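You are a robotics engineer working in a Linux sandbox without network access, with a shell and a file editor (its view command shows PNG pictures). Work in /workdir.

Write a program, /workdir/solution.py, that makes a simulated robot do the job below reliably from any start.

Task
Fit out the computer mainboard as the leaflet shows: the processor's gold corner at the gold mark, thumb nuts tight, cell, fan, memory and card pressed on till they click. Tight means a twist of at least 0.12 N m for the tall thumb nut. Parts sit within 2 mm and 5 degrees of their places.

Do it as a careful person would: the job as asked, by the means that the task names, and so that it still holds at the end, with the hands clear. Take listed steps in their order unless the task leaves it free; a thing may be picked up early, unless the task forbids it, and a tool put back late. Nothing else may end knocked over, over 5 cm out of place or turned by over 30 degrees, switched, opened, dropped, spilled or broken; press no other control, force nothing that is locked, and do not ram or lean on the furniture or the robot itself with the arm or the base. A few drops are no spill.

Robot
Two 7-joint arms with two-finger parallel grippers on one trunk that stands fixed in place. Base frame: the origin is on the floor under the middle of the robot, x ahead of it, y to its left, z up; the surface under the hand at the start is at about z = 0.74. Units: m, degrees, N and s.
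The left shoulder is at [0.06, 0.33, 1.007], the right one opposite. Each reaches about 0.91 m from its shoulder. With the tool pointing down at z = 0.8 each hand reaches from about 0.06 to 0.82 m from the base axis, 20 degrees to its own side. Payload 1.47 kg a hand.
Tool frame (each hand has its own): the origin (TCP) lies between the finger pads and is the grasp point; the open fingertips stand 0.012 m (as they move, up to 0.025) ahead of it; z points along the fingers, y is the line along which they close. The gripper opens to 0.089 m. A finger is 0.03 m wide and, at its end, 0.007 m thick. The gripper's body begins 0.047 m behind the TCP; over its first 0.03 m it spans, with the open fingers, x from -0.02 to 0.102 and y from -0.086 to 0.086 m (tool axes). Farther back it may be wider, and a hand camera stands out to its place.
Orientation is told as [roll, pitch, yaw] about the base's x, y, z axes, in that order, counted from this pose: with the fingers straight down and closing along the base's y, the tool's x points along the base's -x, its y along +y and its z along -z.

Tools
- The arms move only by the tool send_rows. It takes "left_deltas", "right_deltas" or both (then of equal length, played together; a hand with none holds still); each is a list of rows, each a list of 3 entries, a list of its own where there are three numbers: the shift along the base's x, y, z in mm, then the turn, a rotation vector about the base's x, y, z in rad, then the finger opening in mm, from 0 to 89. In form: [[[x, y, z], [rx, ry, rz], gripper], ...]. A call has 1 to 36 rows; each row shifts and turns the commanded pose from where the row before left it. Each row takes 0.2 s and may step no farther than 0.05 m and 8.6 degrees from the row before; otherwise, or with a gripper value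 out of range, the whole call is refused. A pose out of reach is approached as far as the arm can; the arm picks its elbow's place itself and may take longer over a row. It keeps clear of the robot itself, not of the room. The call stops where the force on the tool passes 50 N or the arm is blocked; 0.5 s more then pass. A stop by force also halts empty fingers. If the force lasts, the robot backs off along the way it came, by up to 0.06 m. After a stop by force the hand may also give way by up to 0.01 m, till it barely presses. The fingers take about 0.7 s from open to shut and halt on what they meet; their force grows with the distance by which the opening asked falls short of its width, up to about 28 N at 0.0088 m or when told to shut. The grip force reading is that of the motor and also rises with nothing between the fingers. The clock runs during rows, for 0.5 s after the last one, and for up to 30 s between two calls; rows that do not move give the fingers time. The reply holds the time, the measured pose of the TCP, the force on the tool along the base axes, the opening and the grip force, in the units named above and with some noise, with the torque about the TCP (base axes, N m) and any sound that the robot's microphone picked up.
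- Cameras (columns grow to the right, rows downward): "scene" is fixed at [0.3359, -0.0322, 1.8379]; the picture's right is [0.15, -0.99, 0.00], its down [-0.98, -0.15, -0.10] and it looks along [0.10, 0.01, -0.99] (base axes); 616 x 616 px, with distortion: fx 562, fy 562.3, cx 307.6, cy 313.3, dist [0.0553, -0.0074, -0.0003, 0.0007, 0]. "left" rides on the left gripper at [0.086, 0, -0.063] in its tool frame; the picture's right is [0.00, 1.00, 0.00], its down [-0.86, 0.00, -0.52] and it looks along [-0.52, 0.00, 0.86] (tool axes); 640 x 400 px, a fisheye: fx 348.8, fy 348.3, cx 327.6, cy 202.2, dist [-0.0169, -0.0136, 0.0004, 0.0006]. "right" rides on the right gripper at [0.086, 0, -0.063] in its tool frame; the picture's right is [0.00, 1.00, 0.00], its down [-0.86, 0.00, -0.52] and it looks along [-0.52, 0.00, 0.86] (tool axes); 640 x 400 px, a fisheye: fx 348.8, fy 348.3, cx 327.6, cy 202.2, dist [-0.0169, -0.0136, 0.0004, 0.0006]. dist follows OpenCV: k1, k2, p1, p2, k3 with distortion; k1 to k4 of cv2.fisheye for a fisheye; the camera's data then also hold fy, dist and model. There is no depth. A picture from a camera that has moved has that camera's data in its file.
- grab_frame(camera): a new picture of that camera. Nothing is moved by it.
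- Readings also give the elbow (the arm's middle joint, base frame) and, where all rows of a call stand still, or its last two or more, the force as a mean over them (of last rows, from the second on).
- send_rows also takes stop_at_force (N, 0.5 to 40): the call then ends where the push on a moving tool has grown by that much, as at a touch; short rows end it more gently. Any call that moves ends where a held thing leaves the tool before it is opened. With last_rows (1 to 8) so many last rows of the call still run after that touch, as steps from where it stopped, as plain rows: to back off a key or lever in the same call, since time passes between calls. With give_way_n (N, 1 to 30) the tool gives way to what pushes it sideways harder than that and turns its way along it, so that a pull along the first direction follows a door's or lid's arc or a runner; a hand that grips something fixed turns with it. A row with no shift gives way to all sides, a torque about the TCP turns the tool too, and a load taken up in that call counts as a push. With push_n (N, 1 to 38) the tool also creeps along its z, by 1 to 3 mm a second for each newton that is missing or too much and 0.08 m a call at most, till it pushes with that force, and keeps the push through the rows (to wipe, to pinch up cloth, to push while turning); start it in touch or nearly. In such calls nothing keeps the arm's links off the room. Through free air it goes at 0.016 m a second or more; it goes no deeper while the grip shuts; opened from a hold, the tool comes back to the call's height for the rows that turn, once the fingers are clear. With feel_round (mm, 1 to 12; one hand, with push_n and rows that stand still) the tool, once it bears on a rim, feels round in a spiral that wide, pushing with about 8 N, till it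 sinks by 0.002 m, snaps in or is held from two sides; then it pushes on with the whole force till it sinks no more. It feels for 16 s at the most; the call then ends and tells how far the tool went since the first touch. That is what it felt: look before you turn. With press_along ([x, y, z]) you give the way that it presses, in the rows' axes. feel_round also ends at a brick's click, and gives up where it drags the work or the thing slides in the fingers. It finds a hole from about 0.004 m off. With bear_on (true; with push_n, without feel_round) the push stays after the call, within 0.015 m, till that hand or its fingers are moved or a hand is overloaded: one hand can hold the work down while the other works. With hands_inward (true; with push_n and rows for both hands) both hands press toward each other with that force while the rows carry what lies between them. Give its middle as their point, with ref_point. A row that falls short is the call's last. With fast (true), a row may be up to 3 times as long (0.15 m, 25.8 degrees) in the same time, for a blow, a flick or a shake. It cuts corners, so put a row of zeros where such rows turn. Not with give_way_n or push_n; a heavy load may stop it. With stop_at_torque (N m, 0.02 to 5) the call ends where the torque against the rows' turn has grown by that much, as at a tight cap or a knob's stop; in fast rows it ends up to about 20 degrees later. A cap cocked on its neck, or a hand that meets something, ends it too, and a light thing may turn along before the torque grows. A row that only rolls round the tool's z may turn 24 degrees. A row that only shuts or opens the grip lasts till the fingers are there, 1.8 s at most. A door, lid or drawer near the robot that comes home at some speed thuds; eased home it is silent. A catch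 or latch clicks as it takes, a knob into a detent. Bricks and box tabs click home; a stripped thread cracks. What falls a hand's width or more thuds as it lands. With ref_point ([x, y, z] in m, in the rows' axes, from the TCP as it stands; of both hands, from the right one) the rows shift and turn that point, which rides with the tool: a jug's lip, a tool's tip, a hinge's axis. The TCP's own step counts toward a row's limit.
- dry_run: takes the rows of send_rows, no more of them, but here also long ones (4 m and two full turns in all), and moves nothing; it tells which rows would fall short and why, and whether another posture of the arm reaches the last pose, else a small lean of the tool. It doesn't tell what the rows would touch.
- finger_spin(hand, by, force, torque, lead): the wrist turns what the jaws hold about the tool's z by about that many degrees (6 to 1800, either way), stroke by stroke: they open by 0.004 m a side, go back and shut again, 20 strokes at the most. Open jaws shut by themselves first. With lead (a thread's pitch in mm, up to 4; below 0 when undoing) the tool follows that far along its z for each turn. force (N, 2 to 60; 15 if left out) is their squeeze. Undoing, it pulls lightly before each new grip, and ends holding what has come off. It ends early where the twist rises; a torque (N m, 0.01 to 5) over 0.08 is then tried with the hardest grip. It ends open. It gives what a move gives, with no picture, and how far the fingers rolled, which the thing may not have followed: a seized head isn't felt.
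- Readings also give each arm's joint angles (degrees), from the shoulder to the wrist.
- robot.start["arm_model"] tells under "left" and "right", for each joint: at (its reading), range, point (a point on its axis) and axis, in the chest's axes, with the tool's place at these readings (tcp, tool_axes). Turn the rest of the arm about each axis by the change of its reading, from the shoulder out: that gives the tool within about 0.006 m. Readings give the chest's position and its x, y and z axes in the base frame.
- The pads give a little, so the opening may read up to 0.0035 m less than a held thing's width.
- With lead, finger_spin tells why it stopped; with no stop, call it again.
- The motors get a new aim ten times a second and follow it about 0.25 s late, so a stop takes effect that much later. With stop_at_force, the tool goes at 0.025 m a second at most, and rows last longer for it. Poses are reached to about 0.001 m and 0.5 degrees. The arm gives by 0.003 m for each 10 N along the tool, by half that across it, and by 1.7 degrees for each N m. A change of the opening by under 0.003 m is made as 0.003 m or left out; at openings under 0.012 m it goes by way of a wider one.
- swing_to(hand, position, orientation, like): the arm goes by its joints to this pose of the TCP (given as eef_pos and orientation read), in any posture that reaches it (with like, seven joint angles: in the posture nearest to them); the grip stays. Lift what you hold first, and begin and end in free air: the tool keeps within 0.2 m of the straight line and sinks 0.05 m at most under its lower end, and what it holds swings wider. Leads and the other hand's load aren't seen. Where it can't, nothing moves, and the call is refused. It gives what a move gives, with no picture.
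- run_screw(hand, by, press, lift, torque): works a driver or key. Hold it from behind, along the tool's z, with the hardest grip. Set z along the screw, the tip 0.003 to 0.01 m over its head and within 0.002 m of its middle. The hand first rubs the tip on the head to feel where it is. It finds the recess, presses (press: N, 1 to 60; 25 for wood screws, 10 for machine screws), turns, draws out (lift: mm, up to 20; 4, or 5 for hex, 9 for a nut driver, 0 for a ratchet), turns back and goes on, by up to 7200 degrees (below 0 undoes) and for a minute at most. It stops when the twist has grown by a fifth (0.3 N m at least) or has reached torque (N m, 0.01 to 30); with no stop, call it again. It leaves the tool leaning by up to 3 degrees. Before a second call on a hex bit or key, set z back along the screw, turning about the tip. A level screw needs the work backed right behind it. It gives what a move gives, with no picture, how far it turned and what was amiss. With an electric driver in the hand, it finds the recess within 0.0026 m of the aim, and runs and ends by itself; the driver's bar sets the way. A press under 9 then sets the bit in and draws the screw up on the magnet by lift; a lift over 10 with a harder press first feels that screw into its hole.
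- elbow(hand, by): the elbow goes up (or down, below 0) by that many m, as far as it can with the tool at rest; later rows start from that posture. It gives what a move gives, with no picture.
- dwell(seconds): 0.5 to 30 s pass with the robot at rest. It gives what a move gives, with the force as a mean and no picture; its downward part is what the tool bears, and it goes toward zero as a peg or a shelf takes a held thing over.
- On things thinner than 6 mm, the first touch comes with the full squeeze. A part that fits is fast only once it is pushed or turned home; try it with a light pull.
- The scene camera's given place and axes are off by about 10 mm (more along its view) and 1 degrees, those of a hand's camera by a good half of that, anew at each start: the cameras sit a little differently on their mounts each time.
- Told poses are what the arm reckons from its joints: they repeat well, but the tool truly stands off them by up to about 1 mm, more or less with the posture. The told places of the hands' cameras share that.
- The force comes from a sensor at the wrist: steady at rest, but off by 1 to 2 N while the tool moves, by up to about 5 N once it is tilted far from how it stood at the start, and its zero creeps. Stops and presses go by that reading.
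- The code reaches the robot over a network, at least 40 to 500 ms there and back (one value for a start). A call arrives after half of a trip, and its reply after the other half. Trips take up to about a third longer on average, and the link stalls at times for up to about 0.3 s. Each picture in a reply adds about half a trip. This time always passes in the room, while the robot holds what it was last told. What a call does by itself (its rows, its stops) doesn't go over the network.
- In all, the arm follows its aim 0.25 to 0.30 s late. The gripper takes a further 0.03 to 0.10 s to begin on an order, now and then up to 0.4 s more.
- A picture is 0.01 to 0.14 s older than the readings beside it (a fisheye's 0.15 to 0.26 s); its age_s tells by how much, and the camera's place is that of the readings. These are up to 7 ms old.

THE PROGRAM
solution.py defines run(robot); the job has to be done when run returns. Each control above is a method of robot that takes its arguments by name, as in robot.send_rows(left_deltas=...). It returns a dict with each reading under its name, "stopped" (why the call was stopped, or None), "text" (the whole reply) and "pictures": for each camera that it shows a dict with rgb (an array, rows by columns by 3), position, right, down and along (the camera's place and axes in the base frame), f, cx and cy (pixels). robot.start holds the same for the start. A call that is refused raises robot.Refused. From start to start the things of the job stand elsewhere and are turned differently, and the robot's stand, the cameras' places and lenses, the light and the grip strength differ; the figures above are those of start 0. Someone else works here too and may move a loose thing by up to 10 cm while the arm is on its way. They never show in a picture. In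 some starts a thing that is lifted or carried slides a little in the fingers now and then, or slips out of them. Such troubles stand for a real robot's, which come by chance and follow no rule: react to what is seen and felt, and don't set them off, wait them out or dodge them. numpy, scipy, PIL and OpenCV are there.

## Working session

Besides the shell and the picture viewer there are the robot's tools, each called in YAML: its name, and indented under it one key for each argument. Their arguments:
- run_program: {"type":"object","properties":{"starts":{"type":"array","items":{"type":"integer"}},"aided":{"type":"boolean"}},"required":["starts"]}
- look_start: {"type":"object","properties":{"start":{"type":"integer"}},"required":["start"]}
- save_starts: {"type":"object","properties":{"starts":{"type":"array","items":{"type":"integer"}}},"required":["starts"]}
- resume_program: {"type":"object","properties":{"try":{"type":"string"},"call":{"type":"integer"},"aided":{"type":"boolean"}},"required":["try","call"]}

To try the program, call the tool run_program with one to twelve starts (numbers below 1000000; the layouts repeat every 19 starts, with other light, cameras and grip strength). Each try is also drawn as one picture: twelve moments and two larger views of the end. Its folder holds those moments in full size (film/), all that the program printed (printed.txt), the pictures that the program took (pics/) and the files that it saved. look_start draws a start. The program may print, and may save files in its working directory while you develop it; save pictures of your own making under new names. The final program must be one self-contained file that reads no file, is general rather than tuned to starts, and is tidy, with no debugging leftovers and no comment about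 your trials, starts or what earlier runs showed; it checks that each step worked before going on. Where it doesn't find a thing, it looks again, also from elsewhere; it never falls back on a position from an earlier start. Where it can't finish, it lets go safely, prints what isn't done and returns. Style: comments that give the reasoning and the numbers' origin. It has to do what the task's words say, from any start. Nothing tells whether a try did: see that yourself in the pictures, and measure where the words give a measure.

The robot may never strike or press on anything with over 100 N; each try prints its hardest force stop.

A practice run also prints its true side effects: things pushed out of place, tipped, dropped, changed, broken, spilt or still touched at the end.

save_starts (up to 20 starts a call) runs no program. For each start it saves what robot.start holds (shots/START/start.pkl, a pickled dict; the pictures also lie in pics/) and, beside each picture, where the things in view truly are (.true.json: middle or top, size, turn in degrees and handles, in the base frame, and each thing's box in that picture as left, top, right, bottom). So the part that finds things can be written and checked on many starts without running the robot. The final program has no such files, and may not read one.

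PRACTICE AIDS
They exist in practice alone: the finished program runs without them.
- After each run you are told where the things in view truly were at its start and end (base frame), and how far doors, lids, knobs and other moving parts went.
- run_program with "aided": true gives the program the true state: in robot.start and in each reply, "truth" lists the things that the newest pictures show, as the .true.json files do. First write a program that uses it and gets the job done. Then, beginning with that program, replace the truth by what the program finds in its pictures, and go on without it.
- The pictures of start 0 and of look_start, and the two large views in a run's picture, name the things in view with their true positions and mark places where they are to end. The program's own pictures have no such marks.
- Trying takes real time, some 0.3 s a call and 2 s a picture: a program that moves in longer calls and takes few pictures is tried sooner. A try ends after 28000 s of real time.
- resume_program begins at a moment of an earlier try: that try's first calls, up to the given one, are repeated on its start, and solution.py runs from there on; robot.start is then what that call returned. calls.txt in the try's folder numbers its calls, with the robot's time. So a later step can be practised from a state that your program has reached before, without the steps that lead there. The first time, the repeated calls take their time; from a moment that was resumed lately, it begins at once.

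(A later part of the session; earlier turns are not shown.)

View /workdir/runs/021_start4/film.png

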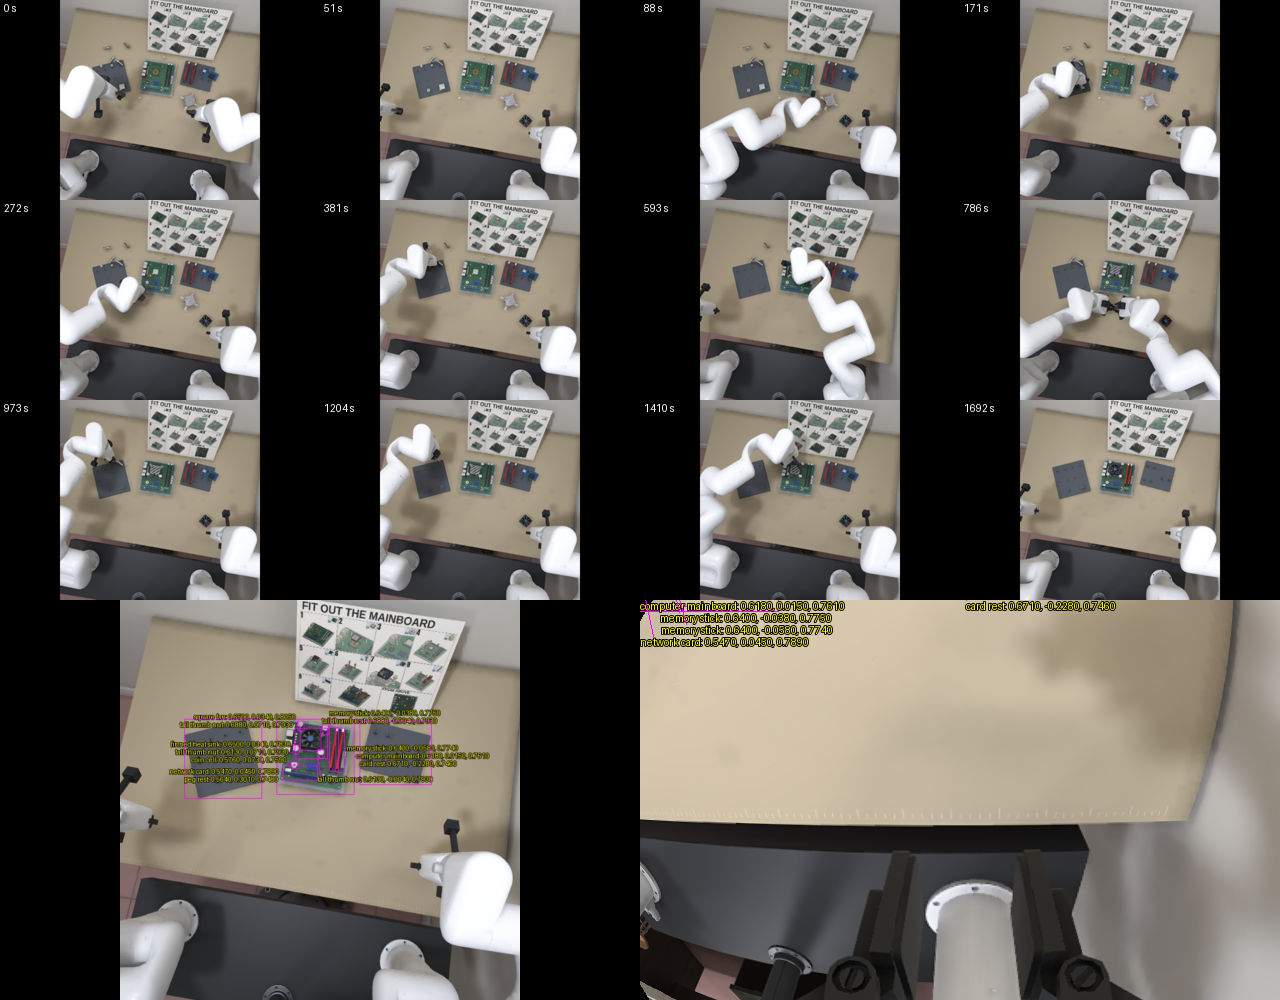

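```bash
cd /workdir; G='^@' W=170 ./lg 21_0
```

```text
@ calibrate right
@ table 739.86
@ polish [628.9 21. 756.3] yaw -88.1 tilt 0.0 0.87 [-2. -4.1 8.7]
@ calibrate left
@ table 740.16
@ polish [629.2 20.8 756.6] yaw -88.3 tilt 0.0 0.86 [2.5 3.1 8.3]
@ survey 8
@ find leaflet [799.3 28.4 740.1] yaw 0.0 tilt 60.1 share 0.86 ev 57 rest 0 1s
@ find peg mat [628. 260.6 740.1] yaw -90.2 tilt 0.3 share 0.74 ev 244 rest 0 3s
@ find clip mat [687.6 -262.7 739.9] yaw 97.0 tilt 0.0 share 0.90 ev 67 rest 0 1s
@ find memory stick [678.7 -188.1 745.9] yaw -82.9 tilt 4.2 share 0.73 ev 153 rest 0 TRUE-mid [0.1 0.3 -1.6] tilt 3 yaw -83.0 1s
@ find memory stick [682.3 -226.9 744.1] yaw -82.7 tilt 8.0 share 0.68 ev 81 rest 0 TRUE-mid [0.8 -1.9 0.3] tilt 3 yaw -83.0 0s
@ find card [664. -329.5 745.9] yaw -105.1 tilt 90.4 share 0.78 ev 161 rest 0 TRUE-mid [-0. 0.2 -0.9] tilt 90 yaw -105.0 1s
@ find fan [393.4 -282.9 740.1] yaw 42.3 tilt 0.0 share 1.00 ev 73 rest 0 TRUE-mid [0.6 0.9 -0.6] tilt 0 yaw 132.0 0s
@ find heat sink [523.7 -182.4 740.3] yaw -3.9 tilt 0.0 share 0.80 ev 357 rest 0 TRUE-mid [0.3 0.4 -0.8] tilt 0 yaw 176.0 3s
@ find processor [559.7 204.9 751.4] yaw -89.7 tilt 0.0 share 0.73 ev 192 rest 0 TRUE-mid [0.3 0.1 -0.6] tilt 0 yaw -90.0 0s
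@ find thumb nut [775.3 189.7 746.1] yaw 98.9 tilt 83.4 share 0.63 ev 59 rest 0 TRUE-mid [0.3 -0.3 -1.7] tilt 83 yaw -8.0 4s
@ find thumb nut [672.2 235.6 748.8] yaw 100.5 tilt 83.1 share 0.57 ev 39 rest 0 TRUE-mid [-1.4 0.1 0.5] tilt 83 yaw -75.0 4s
@ find thumb nut [648.2 291.8 746.5] yaw 43.9 tilt 83.2 share 0.56 ev 37 rest 0 TRUE-mid [1.2 -0.7 2.9] tilt 83 yaw -138.0 5s
@ find thumb nut [718.4 395.2 745.3] yaw 106.5 tilt 86.0 share 0.58 ev 42 rest 0 TRUE-mid [-0.8 0.3 0.1] tilt 83 yaw -5.0 4s
@ find cell [559.9 289.7 750.9] yaw -0.0 tilt 0.0 share 0.97 ev 46 rest 0 TRUE-mid [0.1 0.3 0.5] tilt 0 yaw -90.0 0s
@ find spacer [717.8 228.2 744.2] yaw -0.3 tilt 0.0 share 0.83 ev 84 rest 0 TRUE-mid [0.2 -0.2 -0.2] tilt 0 yaw -31.0 1s
@ find spacer [618.2 328.2 744.1] yaw -0.8 tilt 0.0 share 0.83 ev 56 rest 0 TRUE-mid [-0.2 -0.2 -0.1] tilt 0 yaw 126.0 1s
@ find spacer [422.7 42.8 739.9] yaw 0.7 tilt 0.0 share 0.93 ev 100 rest 0 TRUE-mid [0.3 0.2 0.1] tilt 0 yaw 33.0 1s
@ find spacer [679.6 -293.6 744.] yaw -0.2 tilt 0.0 share 0.49 ev 10 rest 0 TRUE-mid [-256.6 336.6 -4.] tilt 0 yaw 33.0 2s
@ PLAN processor [559.7 204.9 753.6] left g3(w30 c0.0) cost 1.0 to [-18. 32. 3.1] 0s 04:37:47
@ pick_up
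@ examine processor [559.9 205.1 751.] yaw -90.3 tilt 0.0 share 0.82 ev 180 rest 0 TRUE-mid [0.1 -0.1 -0.2] tilt 0 yaw -90.0 moved [0.2 0.2 -0.4]
@ hold True 30.0 of 30.2 [-0.6 0. -0.4]
@ insert
@ board [629.3 20.9 756.4] yaw -88.3 tilt 0.0 0.83 of 240 [0.1 0.1 0. -0. 0. 0.]
@ load [0.3 0. -0.1 0. -0.5 -0. 0. 0. 0.] 58/84 foot [-17.3 32.3 33.1] TRUE-mid [-0. -0.1 0.3] tilt 0 yaw -88.0
@ board [629.2 20.9 756.5] yaw -88.3 tilt 0.0 0.76 of 207 [-0.1 0.1 0.1 -0. 0. -0.]
@ load [0.1 0. -0.1 0. -0. -0. 0. 0. 0.] 60/84 foot [-17.8 32.3 14.7] TRUE-mid [-0. 0.4 -0.4] tilt 0 yaw -88.0
@ lowered True [-18. 31.9 4.9] yaw -0.0 tilt 0.1
@ release [-18. 31.9 4.9] yaw -0.0 tilt 0.1
@ board [629.2 20.9 756.6] yaw -88.3 tilt 0.0 0.59 of 325 [0. -0. 0.2 -0. 0. 0.1]
@ IN PLACE processor True [-0.2 -0.2 0.2 -0.1 0.2 -0.4] 131/184 TRUE-mid [0.3 0.2 0.1] tilt 0 yaw -88.0
@ PLAN cell [559.9 289.7 752.5] left g0(w20 c0.0) cost 1.3 to [-58. -42. 2.2] 0s 04:39:32
@ pick_up
@ examine cell [559.8 290.4 751.2] yaw -0.0 tilt 0.0 share 1.00 ev 32 rest 0 TRUE-mid [0.2 -0.4 0.2] tilt 0 yaw -90.0 moved [-0. 0.7 0.3]
@ hold True 20.1 of 20.0 [-0.3 0. 0.1]
@ insert
@ SETBACK the cell has slipped out of the fingers
@ seek cell [573.3 247.4 812.1]
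@ find cell [567.8 244. 744.] yaw -0.0 tilt 0.0 share 1.00 ev 32 rest 0 TRUE-mid [-0.8 0. 0.4] tilt 0 yaw -155.0 0s
@ PLAN cell [567.8 244. 745.6] left g0(w20 c0.0) cost 5.0 to [-58. -42. 2.2] 0s 04:40:13
@ pick_up
@ examine cell [567.4 243.5 744.] yaw -0.0 tilt 0.0 share 1.00 ev 32 rest 0 TRUE-mid [-0.4 0.5 0.4] tilt 0 yaw -155.0 moved [-0.3 -0.4 -0.1]
@ hold True 19.5 of 20.0 [0.5 0. -0.1]
@ insert
@ board [629. 20.9 756.3] yaw -88.4 tilt 0.0 0.78 of 313 [-0.2 0. -0.1 0. -0. -0.1]
@ load [-0.6 0. -0.1 0. -0.1 0. 0. 0. 0.] 13/16 foot [-58.9 -41.9 32.2] TRUE-mid [0.6 -0.5 -0.1] tilt 2 yaw -168.0
@ board [629. 20.7 756.2] yaw -88.4 tilt 0.0 0.72 of 277 [0. -0.2 -0.2 0. -0. -0.]
@ load [-0.1 -0. -0. 0. -0.3 0. 0. 0. 0.] 15/16 foot [-58.1 -41.8 14.2] TRUE-mid [0.4 0.4 -0.] tilt 2 yaw -169.0
@ lowered True [-58.2 -41.8 3.2] yaw -0.3 tilt 0.2
@ release [-58.2 -41.8 3.2] yaw -0.3 tilt 0.2
@ press_cell
@ press from 
@ pressed True 
@ board [629.1 20.8 756.5] yaw -88.3 tilt 0.0 0.69 of 350 [0. 0.1 0.1 0. 0. 0.1]
@ IN PLACE cell True [-0. 0. 0.2 -0.1 0.1 -0.] 24/24 TRUE-mid [-0.4 0.4 -0.1] tilt 0 yaw -168.0
@ PLAN spacer [717.8 228.2 750.2] left g0(w12 c0.0) cost 0.3 to [19.5 -5.5 4.] 1s 04:41:45
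@ pick_up
@ examine spacer [718.1 228.2 744.2] yaw 0.1 tilt 0.0 share 0.94 ev 68 rest 0 TRUE-mid [-0.1 -0.2 -0.2] tilt 0 yaw -31.0 moved [0.2 -0. 0.1]
@ hold True 11.7 of 12.0 [-0.5 0. 0.3]
@ insert
@ board [629.3 20.8 756.4] yaw -88.4 tilt 0.0 0.89 of 310 [0.2 -0.1 0. -0. -0. -0.1]
@ load [-0.5 -0. -0.1 -0. 0.4 0. 0. 0. 0.] 30/32 foot [19.8 -6. 53.8] TRUE-mid [0.2 0.2 0.7] tilt 1 yaw -15.0
@ board [629.2 20.9 756.4] yaw -88.4 tilt 0.0 0.90 of 249 [-0.1 0.2 -0. -0. -0. 0.]
@ load [-0. -0. -0. -0. 0.1 0. 0. 0. 0.] 30/32 foot [19.3 -5.5 34.8] TRUE-mid [0.7 -0.6 0.8] tilt 1 yaw -15.0
@ lowered False [19.6 -5.7 2.6] yaw 90.1 tilt 0.2
@ release [19.6 -5.7 2.6] yaw 90.1 tilt 0.2
@ board [629.4 20.8 756.3] yaw -88.4 tilt 0.0 0.86 of 321 [0.1 -0.1 -0.1 -0. -0. -0.]
@ IN PLACE spacer True [0.4 -0.3 -0. 0. 0.1 -0.] 39/56 TRUE-mid [0.6 -0.1 -0.3] tilt 0 yaw -24.0
@ PLAN spacer [618.2 328.2 750.1] left g0(w12 c0.0) cost 3.5 to [-55.5 -5.5 4.] 0s 04:42:45
@ pick_up
@ examine spacer [618.1 328.3 744.1] yaw 0.3 tilt 0.0 share 0.96 ev 71 rest 0 TRUE-mid [-0.1 -0.3 -0.1] tilt 0 yaw 126.0 moved [-0.1 0.1 -0.]
@ hold True 11.7 of 12.0 [-0.1 0. 0.1]
@ insert
@ board [629.1 20.7 756.3] yaw -88.4 tilt 0.0 0.79 of 297 [-0.3 -0.1 -0.1 0. 0. -0.]
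@ load [-1. -0. -0.3 -0. 0.1 0. 0. 0. 0.] 31/32 foot [-56.5 -5.2 54.2] TRUE-mid [-0.3 0. 0.5] tilt 1 yaw 12.0
@ board [628.7 20.9 756.2] yaw -88.4 tilt 0.0 0.71 of 284 [-0.3 0.2 -0.2 0. 0. 0.]
@ load [0. -0. -0. -0. 0. 0. 0. 0. 0.] 30/32 foot [-55.4 -5.9 35.7] TRUE-mid [-0.3 -0.1 0.1] tilt 1 yaw 12.0
@ lowered False [-55.3 -5.6 3.3] yaw -0.0 tilt 0.1
@ release [-55.3 -5.6 3.3] yaw -0.0 tilt 0.1
@ board [628.9 20.9 756.5] yaw -88.4 tilt 0.0 0.74 of 294 [0.2 -0. 0.1 0. 0. -0.]
@ IN PLACE spacer True [-0.3 -0.5 -0. 0. -0.1 -0.] 38/56 TRUE-mid [0.1 -0.2 -0.5] tilt 0 yaw 18.0
@ PLAN spacer [422.7 42.8 745.9] left g0(w12 c0.0) cost 2.8 to [-55.5 69.5 4.] 0s 04:43:49
@ pick_up
@ examine spacer [422.6 42.8 739.9] yaw 0.2 tilt 0.0 share 0.87 ev 60 rest 0 TRUE-mid [0.4 0.2 0.1] tilt 0 yaw 33.0 moved [-0.1 -0. -0.]
@ hold True 11.1 of 12.0 [0.9 0. -0.1]
@ insert
@ board [628.9 21. 756.6] yaw -88.4 tilt 0.0 0.84 of 328 [-0. 0.1 0.2 -0. 0. 0.]
@ load [-0.3 0. -0.1 0. -0. 0. 0. 0. 0.] 30/32 foot [-55.9 69.5 54.] TRUE-mid [0.2 0.2 0.5] tilt 0 yaw 21.0
@ board [628.9 21.1 756.4] yaw -88.4 tilt 0.0 0.78 of 262 [0. 0. 0. -0. -0. 0.]
@ load [0.1 -0. 0. -0. 0.1 -0. 0. 0. 0.] 31/32 foot [-55.6 69.5 35.7] TRUE-mid [0.1 -0.6 -0.1] tilt 0 yaw 21.0
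@ lowered False [-55.7 70. 2.3] yaw -0.0 tilt 0.3
@ release [-55.7 70. 2.3] yaw -0.0 tilt 0.3
@ board [628.9 21. 756.4] yaw -88.4 tilt 0.0 0.82 of 316 [-0.1 -0. 0. -0. -0. -0.]
@ IN PLACE spacer True [0.5 -0.5 -0. 0.1 0. -0.] 41/56 TRUE-mid [1.2 0.6 -0.4] tilt 0 yaw 27.0
@ PLAN spacer [679.6 -293.6 750.] right g1(w12 c1.3) cost 10.2 to [19.5 69.5 4.] 0s 04:44:51
@ pick_up
@ examine None moved None
@ seek spacer [679.6 -293.6 750.]
@ find spacer [686.4 -335.5 744.] yaw -0.8 tilt 0.0 share 0.52 ev 22 rest 0 TRUE-mid [-61.4 336.5 12.] tilt 0 yaw -24.0 0s
@ SETBACK the spacer is not where it was
@ PLAN spacer [686.4 -335.5 750.] right g1(w12 c1.3) cost 7.9 to [19.5 69.5 4.] 0s 04:45:13
@ pick_up
@ examine spacer [687.1 -340.1 743.9] yaw -0.0 tilt 0.0 share 0.41 ev 9 rest 0 TRUE-mid [-62.2 341.1 12.1] tilt 0 yaw -24.0 moved [0.7 -4.6 -0.]
@ SETBACK the spacer lies otherwise than it did
@ PLAN spacer [687.2 -340.1 749.9] right g7(w12 c5.3) cost 13.2 to [19.5 69.5 4.] 0s 04:45:21
@ pick_up
@ examine spacer [688.6 -337.2 744.] yaw 0.0 tilt 0.0 share 0.36 ev 3 rest 0 TRUE-mid [-63.6 338.2 12.] tilt 0 yaw -24.0 moved [1.5 2.9 0.1]
@ hold False 2.1 of 12.0 
@ seek spacer [688.6 -337.2 750.]
@ find spacer [686.2 -336.1 744.] yaw -1.0 tilt 0.0 share 0.53 ev 22 rest 0 TRUE-mid [-61.2 337.1 12.] tilt 0 yaw -24.0 0s
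@ SETBACK the fingers did not get hold of the spacer
@ PLAN spacer [686.2 -336.1 750.] right g1(w12 c1.3) cost 7.2 to [19.5 69.5 4.] 0s 04:45:58
@ pick_up
@ examine spacer [689.4 -339.2 744.] yaw -0.9 tilt 0.0 share 0.35 ev 3 rest 0 TRUE-mid [-64.4 340.2 12.] tilt 0 yaw -24.0 moved [3.2 -3.1 -0.]
@ SETBACK the spacer lies otherwise than it did
@ PLAN spacer [689.4 -339.2 750.] right g7(w12 c5.3) cost 14.9 to [19.5 69.5 4.] 0s 04:46:07
@ pick_up
@ examine spacer [696.1 -336.8 744.] yaw 0.6 tilt 0.0 share 0.37 ev 5 rest 0 TRUE-mid [-71.1 337.8 12.] tilt 0 yaw -24.0 moved [6.8 2.5 0.]
@ hold False 2.1 of 12.0 
@ seek spacer [696.1 -336.8 750.]
@ find spacer [687.2 -337.5 744.] yaw -0.8 tilt 0.0 share 0.54 ev 23 rest 0 TRUE-mid [-62.2 338.5 12.] tilt 0 yaw -24.0 0s
@ SETBACK the fingers did not get hold of the spacer
@ PLAN spacer [687.2 -337.5 750.] right g1(w12 c1.3) cost 6.9 to [19.5 69.5 4.] 0s 04:46:49
@ pick_up
@ examine spacer [690. -340.7 743.9] yaw -0.2 tilt 0.0 share 0.39 ev 6 rest 0 TRUE-mid [-65. 341.7 12.1] tilt 0 yaw -24.0 moved [2.7 -3.2 -0.1]
@ SETBACK the spacer lies otherwise than it did
@ PLAN spacer [690. -340.7 749.9] right g7(w12 c5.3) cost 14.9 to [19.5 69.5 4.] 0s 04:46:59
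@ pick_up
@ examine None moved None
@ seek spacer [690. -340.7 749.9]
@ find spacer [717.8 -231.8 744.] yaw 0.1 tilt 0.0 share 0.49 ev 9 rest 0 TRUE-mid [-92.8 232.8 12.] tilt 0 yaw -24.0 1s
@ SETBACK the spacer is not where it was
@ END left: {'spacer': 1,'heat sink': 1,'thumb nut': 4,'fan': 1,'memory stick': 2,'card': 1} calls 303 763 s wall,45 s cpu
```

```bash
cd /workdir && ls && wc -l src/*.py && cat src/80_job.py
```

```text
__pycache__
all.sh
ba.py
ba_left.pkl
base.py
cal0.pkl
cal5.pkl
cal6.pkl
collect.py
data.py
dev.py
devrun.py
exp.py
g1.py
g2.py
g3.py
g4.py
geo.py
k1.py
k10.py
k11.py
k12.py
k13.py
k14.py
k15.py
k16.py
k2.py
k3.py
k4.py
k5.py
k6.py
k7.py
k8.py
k9.py
kin.py
lg
main.py
mont.py
pics
rec.py
runs
shots
solution.py
src
start0
t1.py
t10.py
t2.py
t3.py
t4.py
t5.py
t6.py
t7.py
t8.py
t9.py
v
v_left.pkl
xr.npy
  121 src/10_geometry.py
  299 src/20_vision.py
  129 src/30_models.py
  241 src/40_arm.py
   92 src/45_calibrate.py
  161 src/50_search.py
   74 src/60_grips.py
  177 src/70_plan.py
  474 src/80_job.py
 1768 total
# ---------------------------------------------------------------------------
# The job
# ---------------------------------------------------------------------------


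class Seat:
    """Where the parts of a kind go on the board, and four heights of their foot there: clear of
    all that is in the way, low enough to have entered, where it is let go, and at home."""

    def __init__(self, places, clear, entered, release, home):
        self.places = [np.array(place, float) for place in places]
        self.clear, self.entered, self.release, self.home = clear, entered, release, home


# In the leaflet's order. The heights come from lowering each part till it touches.
SEATS = {
    PROCESSOR: Seat([SOCKET], 8, 6.8, 3.1, 3.1),
    CELL: Seat([HOLDER], 7, 4.2, 2.2, 1),
    SPACER: Seat(STUDS, 28.5, 20, 4, 0),
    SINK: Seat([SOCKET], 24, 12, 7.4, 7.4),
    NUT: Seat(STUDS, 28.5, 22, 18.7, 13.7),
    FAN: Seat([SOCKET], 49, 44.5, 41, 41),
    STICK: Seat([(x, 21.4) for x in MEMORY_SLOTS], 15, 10.5, 1, 1),
    CARD: Seat([(-22, CARD_SLOT)], 12, 5, 0.7, 0.7),
}
CLICKING = FAN, STICK, CARD

# Big and plain things come first, so that they are blanked out when the small ones are sought.
SEARCH_ORDER = LEAFLET, PEG_MAT, CLIP_MAT, STICK, CARD, FAN, SINK, PROCESSOR, NUT, CELL, SPACER
# Small parts are first sought within this distance of the peg mat, on which they are laid out.
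NEAR_PEG_MAT = {PROCESSOR: 120, NUT: 270, CELL: 110, SPACER: 280}
CONVINCING = 8  # the least evidence for a find

# Places for the hand cameras: those that cover the table round the board, and those for its rims.
SURVEY = (740, 100), (780, 380), (600, 380), (430, 400), (400, 100), (760, -280), (580, -280), (410, -200)
WIDER_SURVEY = (330, 330), (450, 540), (680, 540), (600, 200), (330, 60), (560, -100), (800, -100), (330, -250)

# Offsets (mm) at which a part is tried in turn; the seats take a part from about 0.7 mm off.
TRIALS = [(0, 0), (0, 0), *circle(0, 0, 0.9, 4), *circle(0, 0, 1.8, 6)]

PITCH = 0.8  # mm a turn; the studs are M5


class Unfinished(Exception):
    """The job can't go on."""


class Job:
    def __init__(self, robot):
        self.robot, self.scene = robot, Scene()
        self.arms = Arm(robot, 'left'), Arm(robot, 'right')
        self.free = {kind: list(seat.places) for kind, seat in SEATS.items()}  # the places not yet filled
        self.doubted = []  # finds that a closer look didn't bear out

    def other(self, arm):
        return self.arms[arm is self.arms[0]]

    # -- Getting about --------------------------------------------------------

    def room(self, arm, tools):
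        """The least room round the hand and its load at each of these poses."""
        other = self.other(arm)
        obstacles = np.concatenate([self.scene.solids(), other.solids_at(other.pose)])
        return gaps(arm.solids_at(np.asarray(tools)), obstacles).min((1, 2))

    def travel(self, arm, goal):
        """Goes up, swings across at the least height that leaves room all the way, and comes down."""
        ways = []
        for z in np.arange(min(arm.pose[2, 3], goal[2, 3]), 1100, 20):
            start, end = arm.raised(arm.pose, z), arm.raised(goal, z)
            first, last = arm.chain.solve([start, end])
            if np.isfinite(last).all():
                path = np.linspace(np.where(np.isnan(first), arm.joints, first), last, 30)
                ways.append((self.room(arm, arm.chain.forward(path)[0]).min(), start, end))
                if ways[-1][0] > 14:
                    break
        room, start, end = max(ways, key=lambda way: way[0], default=(0, None, None))
        if room <= 3:
            raise Setback(f'the {arm.name} arm has no free way')
        if apart(start, arm.pose)[0] > 1:
            arm.move(start)
        try:
            arm.swing(end)
        except self.robot.Refused as refusal:
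            raise Setback(f'the {arm.name} arm has no free way: {refusal}')
        arm.move(goal)

    def park(self, arm):
        if apart(arm.pose, arm.parking)[0] > 10:
            self.travel(arm, arm.parking)

    def look_down(self, x, y, z=1000.0, arm=None):
        """A picture from over this place, or from as near as the arm on that side gets."""
        arm = arm or self.arms[bool(y < 0)]
        self.park(self.other(arm))
        arm.jaws = 20.0  # at this opening the fingers hide the least
        # Farther to the right, the forearm would come near the wall beside the table.
        self.travel(arm, arm.raised(overhead(np.clip(x, 330, 780), np.clip(y, -300, 560), z), 0))
        return arm.look()

    # -- Calibrating ----------------------------------------------------------

    def calibrate(self, arm):
        """Finds the board, and from it how the camera really sits on this hand."""
        side = 1 if arm.name == 'left' else -1
        for x, y in (560, 30 + 40 * side), (660, 30 + 40 * side), (620, 30 - 60 * side), (520, 30 + 160 * side):
            views = [self.look_down(x, y, 1080, arm)]
            board = board_in(views[0])
            if board is None:
                continue
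            sightings = [(views[0].tool, inv(views[0].pose) @ board)]
            arm.camera.mount, board = hand_and_eye(sightings, levelled(board))
            self.scene.board = levelled(board)
            # Turning the tool tells where the camera sits, and shifting it tells how it is turned.
            for yaw, aside in (45, 35), (130, -35), (-130, 35), (-45, -35):
                out = board[:2, 3] + (-25, aside) - arm.chain.shoulder[:2]
                place = arm.chain.shoulder[:2] + out * min(1, 660 / norm(out))
                self.travel(arm, shift(*place, TABLE_Z + TRAY + 95) @ hand(np.degrees(np.arctan2(out[1], out[0])) + yaw))
                view = arm.look()
                seen = board_near(view, board, 24)
                if seen is not None:
                    views.append(view)
                    sightings.append((view.tool, inv(view.pose) @ seen))
                    arm.camera.mount, board = hand_and_eye(sightings, board)
            if len(views) < 4:
                continue
            # The pictures tell heights to only about 2 mm; a touch tells them far better.
            too_high = self.touch_table(arm, bare_spots(views, board)) - TABLE_Z
            board, agreement = polish(arm.camera, views, shift(z=too_high) @ levelled(board))
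            if agreement > 0.6:
                arm.camera.balance = arm.camera.balance * colour_balance(views, board)
                arm.count_heights_from(too_high)
                self.scene.board = levelled(board)
                return
        raise Unfinished('the mainboard was not found')

    def touch_table(self, arm, spots):
        """The table's height as this arm reads it."""
        for spot in spots[:30:6]:
            arm.jaws = 0.0
            touching = shift(*spot) @ hand(0) @ shift(z=-tip_z(0))
            self.travel(arm, shift(z=60) @ touching)
            if not arm.steer(shift(z=5) @ touching, pace=3, stop_at_force=5):
                arm.send(arm.still(12), push_n=4)
            height = arm.pose[2, 3] - tip_z(0)
            arm.move(shift(z=60) @ touching)
            if abs(height - TABLE_Z) < 2.5:  # else something lies there; the cell is the thinnest, at 3.2 mm
                return height
        return TABLE_Z

    # -- Keeping track of things ----------------------------------------------

    def missing(self, kind):
        return (len(self.free[kind]) if kind in SEATS else 1) - len(self.scene.loose(kind))

    def find(self, kind, views, areas):
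        """Adds the best match from the first of these areas that has a good one to the scene."""
        known = self.scene.known() + [thing for thing in self.doubted if thing.kind is kind]
        for centre, radius in areas:
            thing = search(kind, views, self.scene.floor, known, centre, radius)
            if thing and thing.evidence > CONVINCING:
                self.scene.things.append(thing)
                return thing
        return None

    def survey(self, places):
        """Looks the table over from these places, and finds whatever is missing from the scene."""
        views = [self.look_down(x, y) for x, y in places]
        board = place_of(self.scene.board)
        for kind in SEARCH_ORDER:
            areas = [(board + (190, 0, 0), 200)] if kind is LEAFLET else [(board, 700)]
            if kind in NEAR_PEG_MAT:
                areas[:0] = [(place_of(mat.pose), NEAR_PEG_MAT[kind] + more)
                             for mat in self.scene.loose(PEG_MAT) for more in (0, 150)]
            while self.missing(kind) > 0 and self.find(kind, views, areas):
                pass

    def seek(self, thing):
        """Looks for a thing that is no longer where it was, and may lie a hand's width away."""
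        place = thing.middle
        views = [self.look_down(place[0] + ahead, place[1] + aside, 980) for ahead, aside in ((-20, 50), (-20, -50))]
        return self.find(thing.kind, views, [(place, 60), (place, 150), (place, 260)])

    def examine(self, arm, thing, hover):
        """The thing as it shows from the hover and from beside it, or None if it is gone."""
        beside = np.array([shift(z=25) @ hover @ shift(*offset) for offset in ((0, 40), (0, -40), (30, 0), (-30, 0), (0, 0))])
        self.travel(arm, beside[(arm.reaches(beside) & (self.room(arm, beside) > 10)).argmax()])
        views = [arm.look()]
        arm.move(hover)
        views.append(arm.look())
        for radius, least in (10, 0.35), (130, 0.55):
            seen = search(thing.kind, views, self.scene.floor, self.scene.known(but=thing), thing.middle, radius)
            if seen and seen.share > least:
                return seen
        return None

    def sight_board(self, arm):
        """Takes a picture, and brings the board's pose up to date from it."""
        view = arm.look()
        bare = view.without(self.scene.fitted() + ([arm.held] if arm.load else []))
        board = levelled(self.scene.board)
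        seen, agreement = refine(BOARD, [bare], board, [5, 5, 0.5, 0.1, 0.1, 3], (10, 6, 4, 3, 2))
        if agreement < 0.4:
            seen = board_near(bare, board, 110)
            if seen is None:
                raise Setback('the mainboard is not where it was')
        self.scene.board = seen
        return view

    def sight_load(self, arm, views):
        """Brings the held thing's pose in the hand up to date. The other hand's camera may join in;
        returns the thing's pose as that arm reckons it, since the two differ by about a millimetre."""
        pads = shift(z=tip_z(arm.grip.width) - 4)
        before = arm.load.pose

        def in_tool(x):
            return pads @ step(x[:6]) @ inv(pads) @ before

        def own(x):
            return inv(arm.camera.mount) @ in_tool(x)

        sightings = [(view, arm.load.kind.shape, own) if view.camera is arm.camera else
                     (view.without([arm], 0), arm.load.kind.shape,
                      lambda x, view=view: inv(view.pose) @ shift(*x[6:]) @ arm.pose @ in_tool(x)) for view in views]
        x, counts = adjust(sightings, [1.5, 0.3, 0.7, 0.4, 2, 0.4, 0.8, 0.8, 0.8], (8, 5, 3, 2))
        arm.load.pose = in_tool(x)
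        return shift(*x[6:]) @ arm.held.pose

    # -- Taking a part --------------------------------------------------------

    def choose(self, kind):
        """The part of this kind that is easiest to fit, and the plan for it."""
        places = np.array([shift(*place, SEATS[kind].release) for place in self.free[kind]])
        for survey in None, SURVEY, WIDER_SURVEY, SURVEY + WIDER_SURVEY:
            if survey:
                self.survey(survey)
            best = None
            for thing in self.scene.loose(kind):
                plan = plan_for(self.scene, self.arms, thing, places)
                if plan and (not best or plan.cost < best[1].cost):
                    best = thing, plan
                if best and best[1].cost < DETOUR:
                    break
            if best:
                return best
            if self.scene.loose(kind) and self.missing(kind) <= 0:
                raise Unfinished(f'the {kind.name} lies where neither hand can take it')
            if survey is WIDER_SURVEY:
                self.doubted.clear()
        raise Unfinished(f'no {kind.name} was found')

    def pick_up(self, thing, plan):
        arm, grip, kind = plan.arm, plan.grip, thing.kind
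        self.park(self.other(arm))
        arm.jaws = grip.open
        seen = self.examine(arm, thing, shift(z=HOVER) @ plan.start @ grip.pose)
        self.scene.things.remove(thing)
        if not seen:
            self.doubted.append(thing)
            self.seek(thing)
            raise Setback(f'the {kind.name} is not where it was')
        seen.pose = kind.aligned(seen.pose, plan.start)
        tool = seen.pose @ grip.pose
        distance, angle = apart(seen.pose, plan.start)
        if distance > 8 or angle > 15 or np.isinf(effort(arm, tool[None], gripper(grip.open, grip.width), self.scene.solids())[0]):
            self.scene.things.append(seen)
            raise Setback(f'the {kind.name} lies otherwise than it did')
        blocked = arm.steer(shift(z=HOVER - 10) @ tool) or arm.steer(shift(z=8) @ tool, pace=3, stop_at_force=5)
        if not blocked:
            if arm.steer(shift(z=-1.5 * grip.feel) @ tool, pace=0.6, stop_at_force=3):
                blocked = arm.pose[2, 3] > tool[2, 3] + 3
                arm.move(shift(z=0.5) @ arm.pose)
        if blocked or not arm.take_hold(seen, grip):
            arm.set_jaws(grip.open)
            arm.move(shift(z=HOVER) @ tool)
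            self.seek(seen)
            raise Setback(f'the fingers did not get hold of the {kind.name}')
        arm.move(shift(z=20) @ arm.aim, pace=5)
        arm.move(shift(z=HOVER - 20) @ arm.aim)

    def hand_over(self, giver, taker, hold, given, taken):
        kind = giver.load.kind
        self.travel(giver, given @ inv(giver.load.pose))
        views = [giver.look()]
        self.sight_load(giver, views)
        taker.jaws = hold.open
        tool = kind.aligned(giver.held.pose, taken) @ hold.pose
        self.travel(taker, tool @ shift(z=-80))
        taker.move(tool @ shift(z=-30))
        part = Thing(kind, kind.aligned(self.sight_load(giver, views + [taker.look()]), taken), giver.load.rest)
        tool = part.pose @ hold.pose
        taker.steer(tool @ shift(z=-20))
        if taker.steer(tool, pace=1.5, stop_at_force=5) or not taker.take_hold(part, hold):
            taker.set_jaws(hold.open)
            taker.move(tool @ shift(z=-80))
            raise Setback(f'the {taker.name} hand did not get hold of the {kind.name}')
        giver.release(giver.grip.open)
        giver.move(giver.aim @ shift(z=-30), pace=10)
        self.sight_load(taker, [taker.look(), giver.look()])
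        giver.move(giver.aim @ shift(z=-50))
        self.park(giver)

    def put_down(self, arm, goal):
        """Lays the held thing on the table at this pose."""
        tool = goal @ inv(arm.load.pose)
        self.travel(arm, shift(z=HOVER) @ tool)
        self.sight_load(arm, [arm.look()])
        tool = goal @ inv(arm.load.pose)
        if not arm.steer(shift(z=8) @ tool, pace=3, stop_at_force=5):
            arm.steer(shift(z=-4) @ tool, pace=0.7, stop_at_force=3)
        thing = arm.held
        arm.release(arm.grip.open)
        arm.move(shift(z=HOVER) @ arm.pose)
        self.scene.things.append(thing)

    # -- Fitting a part -------------------------------------------------------

    def insert(self, arm, place):
        """Lowers the held part into its seat, given as a pose on the board, and lets go."""
        kind = arm.load.kind
        seat = SEATS[kind]

        def tool(height, offset=(0, 0)):
            return self.scene.board @ shift(*offset, height - place[2, 3]) @ place @ inv(arm.load.pose)

        self.travel(arm, tool(seat.clear + 25))
        self.sight_load(arm, [self.sight_board(arm)])
        for offset in TRIALS:
            arm.move(tool(seat.clear + 12))
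            arm.steer(tool(seat.clear + 7))
            self.sight_load(arm, [self.sight_board(arm)])
            arm.steer(tool(seat.clear + 3, offset))
            arm.steer(tool(seat.clear, offset))
            lowest = seat.entered - 1 if kind in CLICKING else seat.release - 1
            arm.steer(tool(lowest, offset), pace=0.7, stop_at_force=4)
            if (inv(self.scene.board) @ arm.held.pose)[2, 3] < seat.entered and (kind not in CLICKING or arm.press()):
                arm.release(arm.grip.release)
                arm.move(shift(z=10) @ arm.pose, pace=3)
                arm.move(shift(z=HOVER - 10) @ arm.aim)
                return
            arm.move(shift(z=seat.clear + 3 - (inv(self.scene.board) @ arm.held.pose)[2, 3]) @ arm.pose, pace=3)
        raise Setback(f'the {kind.name} does not go in')

    def press_cell(self, arm, cell):
        """The fingers that hold the cell would land on its holder, so it is pressed with their tips."""
        ways = choices([arm], CELL, [cell], FINGERTIPS, self.scene.solids())
        (_, grip), (_, cell) = min(ways.items(), key=lambda way: way[1][0])
        arm.jaws = 0.0
        self.travel(arm, shift(z=20) @ cell @ grip.pose)
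        arm.steer(shift(z=3) @ cell @ grip.pose, pace=3, stop_at_force=5)
        clicked = arm.press()
        arm.move(shift(z=HOVER) @ cell @ grip.pose)
        return clicked

    def stroke_for(self, nut):
        """The arm and the tool's poses, 7.5 degrees apart and clockwise, for the best stroke at this nut."""
        best = np.inf, None, None, None
        turns = np.array([turn(z=-angle) for angle in np.arange(0, 360, 7.5)])
        for arm, grip in itertools.product(self.arms, (grip for grip in GRIPS[NUT] if grip.use == FIT)):
            tools = nut @ turns @ grip.pose
            cost = effort(arm, tools, gripper(grip.open, grip.width), self.scene.solids())
            for first, count in itertools.product(range(len(turns)), (29, 23, 17, 13, 9, 6)):
                run = (first + np.arange(count)) % len(turns)
                total = cost[run].max() + grip.cost + 60 / count + (arm.pose[2, 3] > 950)
                if total < best[0]:
                    best = total, arm, grip, tools[run]
        if best[1] is None:
            raise Unfinished('neither hand can turn the thumb nut')
        return best[1:]

    def tighten(self, place):
        """Runs the nut down its stud stroke by stroke, and tightens it."""
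        seat = SEATS[NUT]
        arm, grip, tools = self.stroke_for(self.scene.board @ shift(*place, seat.release))
        self.park(self.other(arm))
        arm.jaws = grip.open
        before = self.scene.board
        self.travel(arm, shift(z=25) @ tools[0])
        self.sight_board(arm)
        tools = self.scene.board @ inv(before) @ tools
        arm.steer(shift(z=14) @ tools[0])
        if arm.steer(tools[0], pace=1.5, stop_at_force=5):
            raise Setback('the fingers do not get round the thumb nut')
        upright = tools[0, 2, 2] < -0.999
        turned, stops = 0.0, 0
        while stops < 3:
            if turned > 9 * 360:
                raise Setback('the thumb nut does not come tight')
            arm.set_jaws(grip.shut)
            if abs(arm.opening - grip.width) > 3.5:
                raise Setback('the thumb nut is not on its stud')
            # The twist is asked with a margin, and slowly, as the arm follows its stop 0.25 s late.
            pace = 3 if stops else 7.5 if not upright else 22.5 if turned < 5 * 360 else 15
            angle = min(7.5 * (len(tools) - 1), 36 * pace)
            start, count = arm.pose, int(np.ceil(angle / pace))
            sunk = min(turned / 360 * PITCH, seat.release - seat.home)
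            sinks = min((turned + angle) / 360 * PITCH, seat.release - seat.home) - sunk
            axis = arm.aim if upright else arm.aim @ inv(grip.pose) @ shift(z=40)
            stopped = arm.orbit(axis, -angle, -sinks, count, stop_at_torque=0.2 if stops else 0.1)
            stops = stops + 1 if stopped else 0
            if stopped:
                angle = (yaw_of(start) - yaw_of(arm.pose) + 20) % 360 - 20
            turned += angle
            arm.set_jaws(grip.open)
            if stops < 3:
                arm.orbit(arm.aim if upright else axis, angle, 0, int(np.ceil(abs(angle) / (22.5 if upright else 7.5) + 1e-3)))
                if stopped:
                    arm.steer(shift(z=-sunk) @ tools[0])
        arm.move(shift(z=HOVER) @ arm.pose)
        return arm

    def in_place(self, arm, kind, place):
        """Whether a picture shows the part at home."""
        view = self.sight_board(arm)
        home = self.scene.board @ place
        pose, agreement = refine(kind.shape, [view], home, [1.5, 1.5, 1, 1, 1, 2])
        distance, angle = apart(kind.aligned(pose, home), home)
        return agreement > 0.3 and distance < 2 and angle < 5

    def fit(self, kind):
        """Fits one more part of this kind, or, if none lies well for that, lays one down anew."""
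        thing, plan = self.choose(kind)
        self.pick_up(thing, plan)
        arm = plan.arm
        if not plan.final:
            self.put_down(arm, plan.goal)
            return
        place = inv(self.scene.board) @ plan.goal
        if plan.handover:
            self.hand_over(arm, *plan.handover)
            arm = plan.handover[0]
        self.insert(arm, place)
        home = shift(z=SEATS[kind].home - place[2, 3]) @ place
        if kind is CELL and not self.press_cell(arm, self.scene.board @ place):
            raise Setback('the cell does not click')
        if kind is NUT:
            arm = self.tighten(place[:2, 3])
        self.in_place(arm, kind, home)
        self.scene.mounted.append((kind, home))
        self.free[kind] = [free for free in self.free[kind] if norm(free - place[:2, 3]) > 3]

    def recover(self, setback):
        """Frees the hands, and finds again what has fallen."""
        for arm in self.arms:
            if arm.load:
                self.put_down(arm, resting_place(self.scene, arm))
        if isinstance(setback, Slipped):
            self.seek(setback.thing)

    def work(self):
        for arm in reversed(self.arms):
            self.calibrate(arm)
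        self.survey(SURVEY)
        for kind in SEATS:
            setbacks = 0
            while self.free[kind]:
                try:
                    self.fit(kind)
                except Setback as setback:
                    print(f'{setback}; trying again')
                    setbacks += 1
                    if setbacks > 8:
                        raise Unfinished(setback)
                    self.recover(setback)


def run(robot):
    job = Job(robot)
    try:
        job.work()
    except (Unfinished, Setback) as reason:
        print(f'Stopped, as {reason}. Not done:', ', '.join(f'{len(free)} x {kind.name}' for kind, free in job.free.items() if free))
    for arm in job.arms:
        job.park(arm)
```

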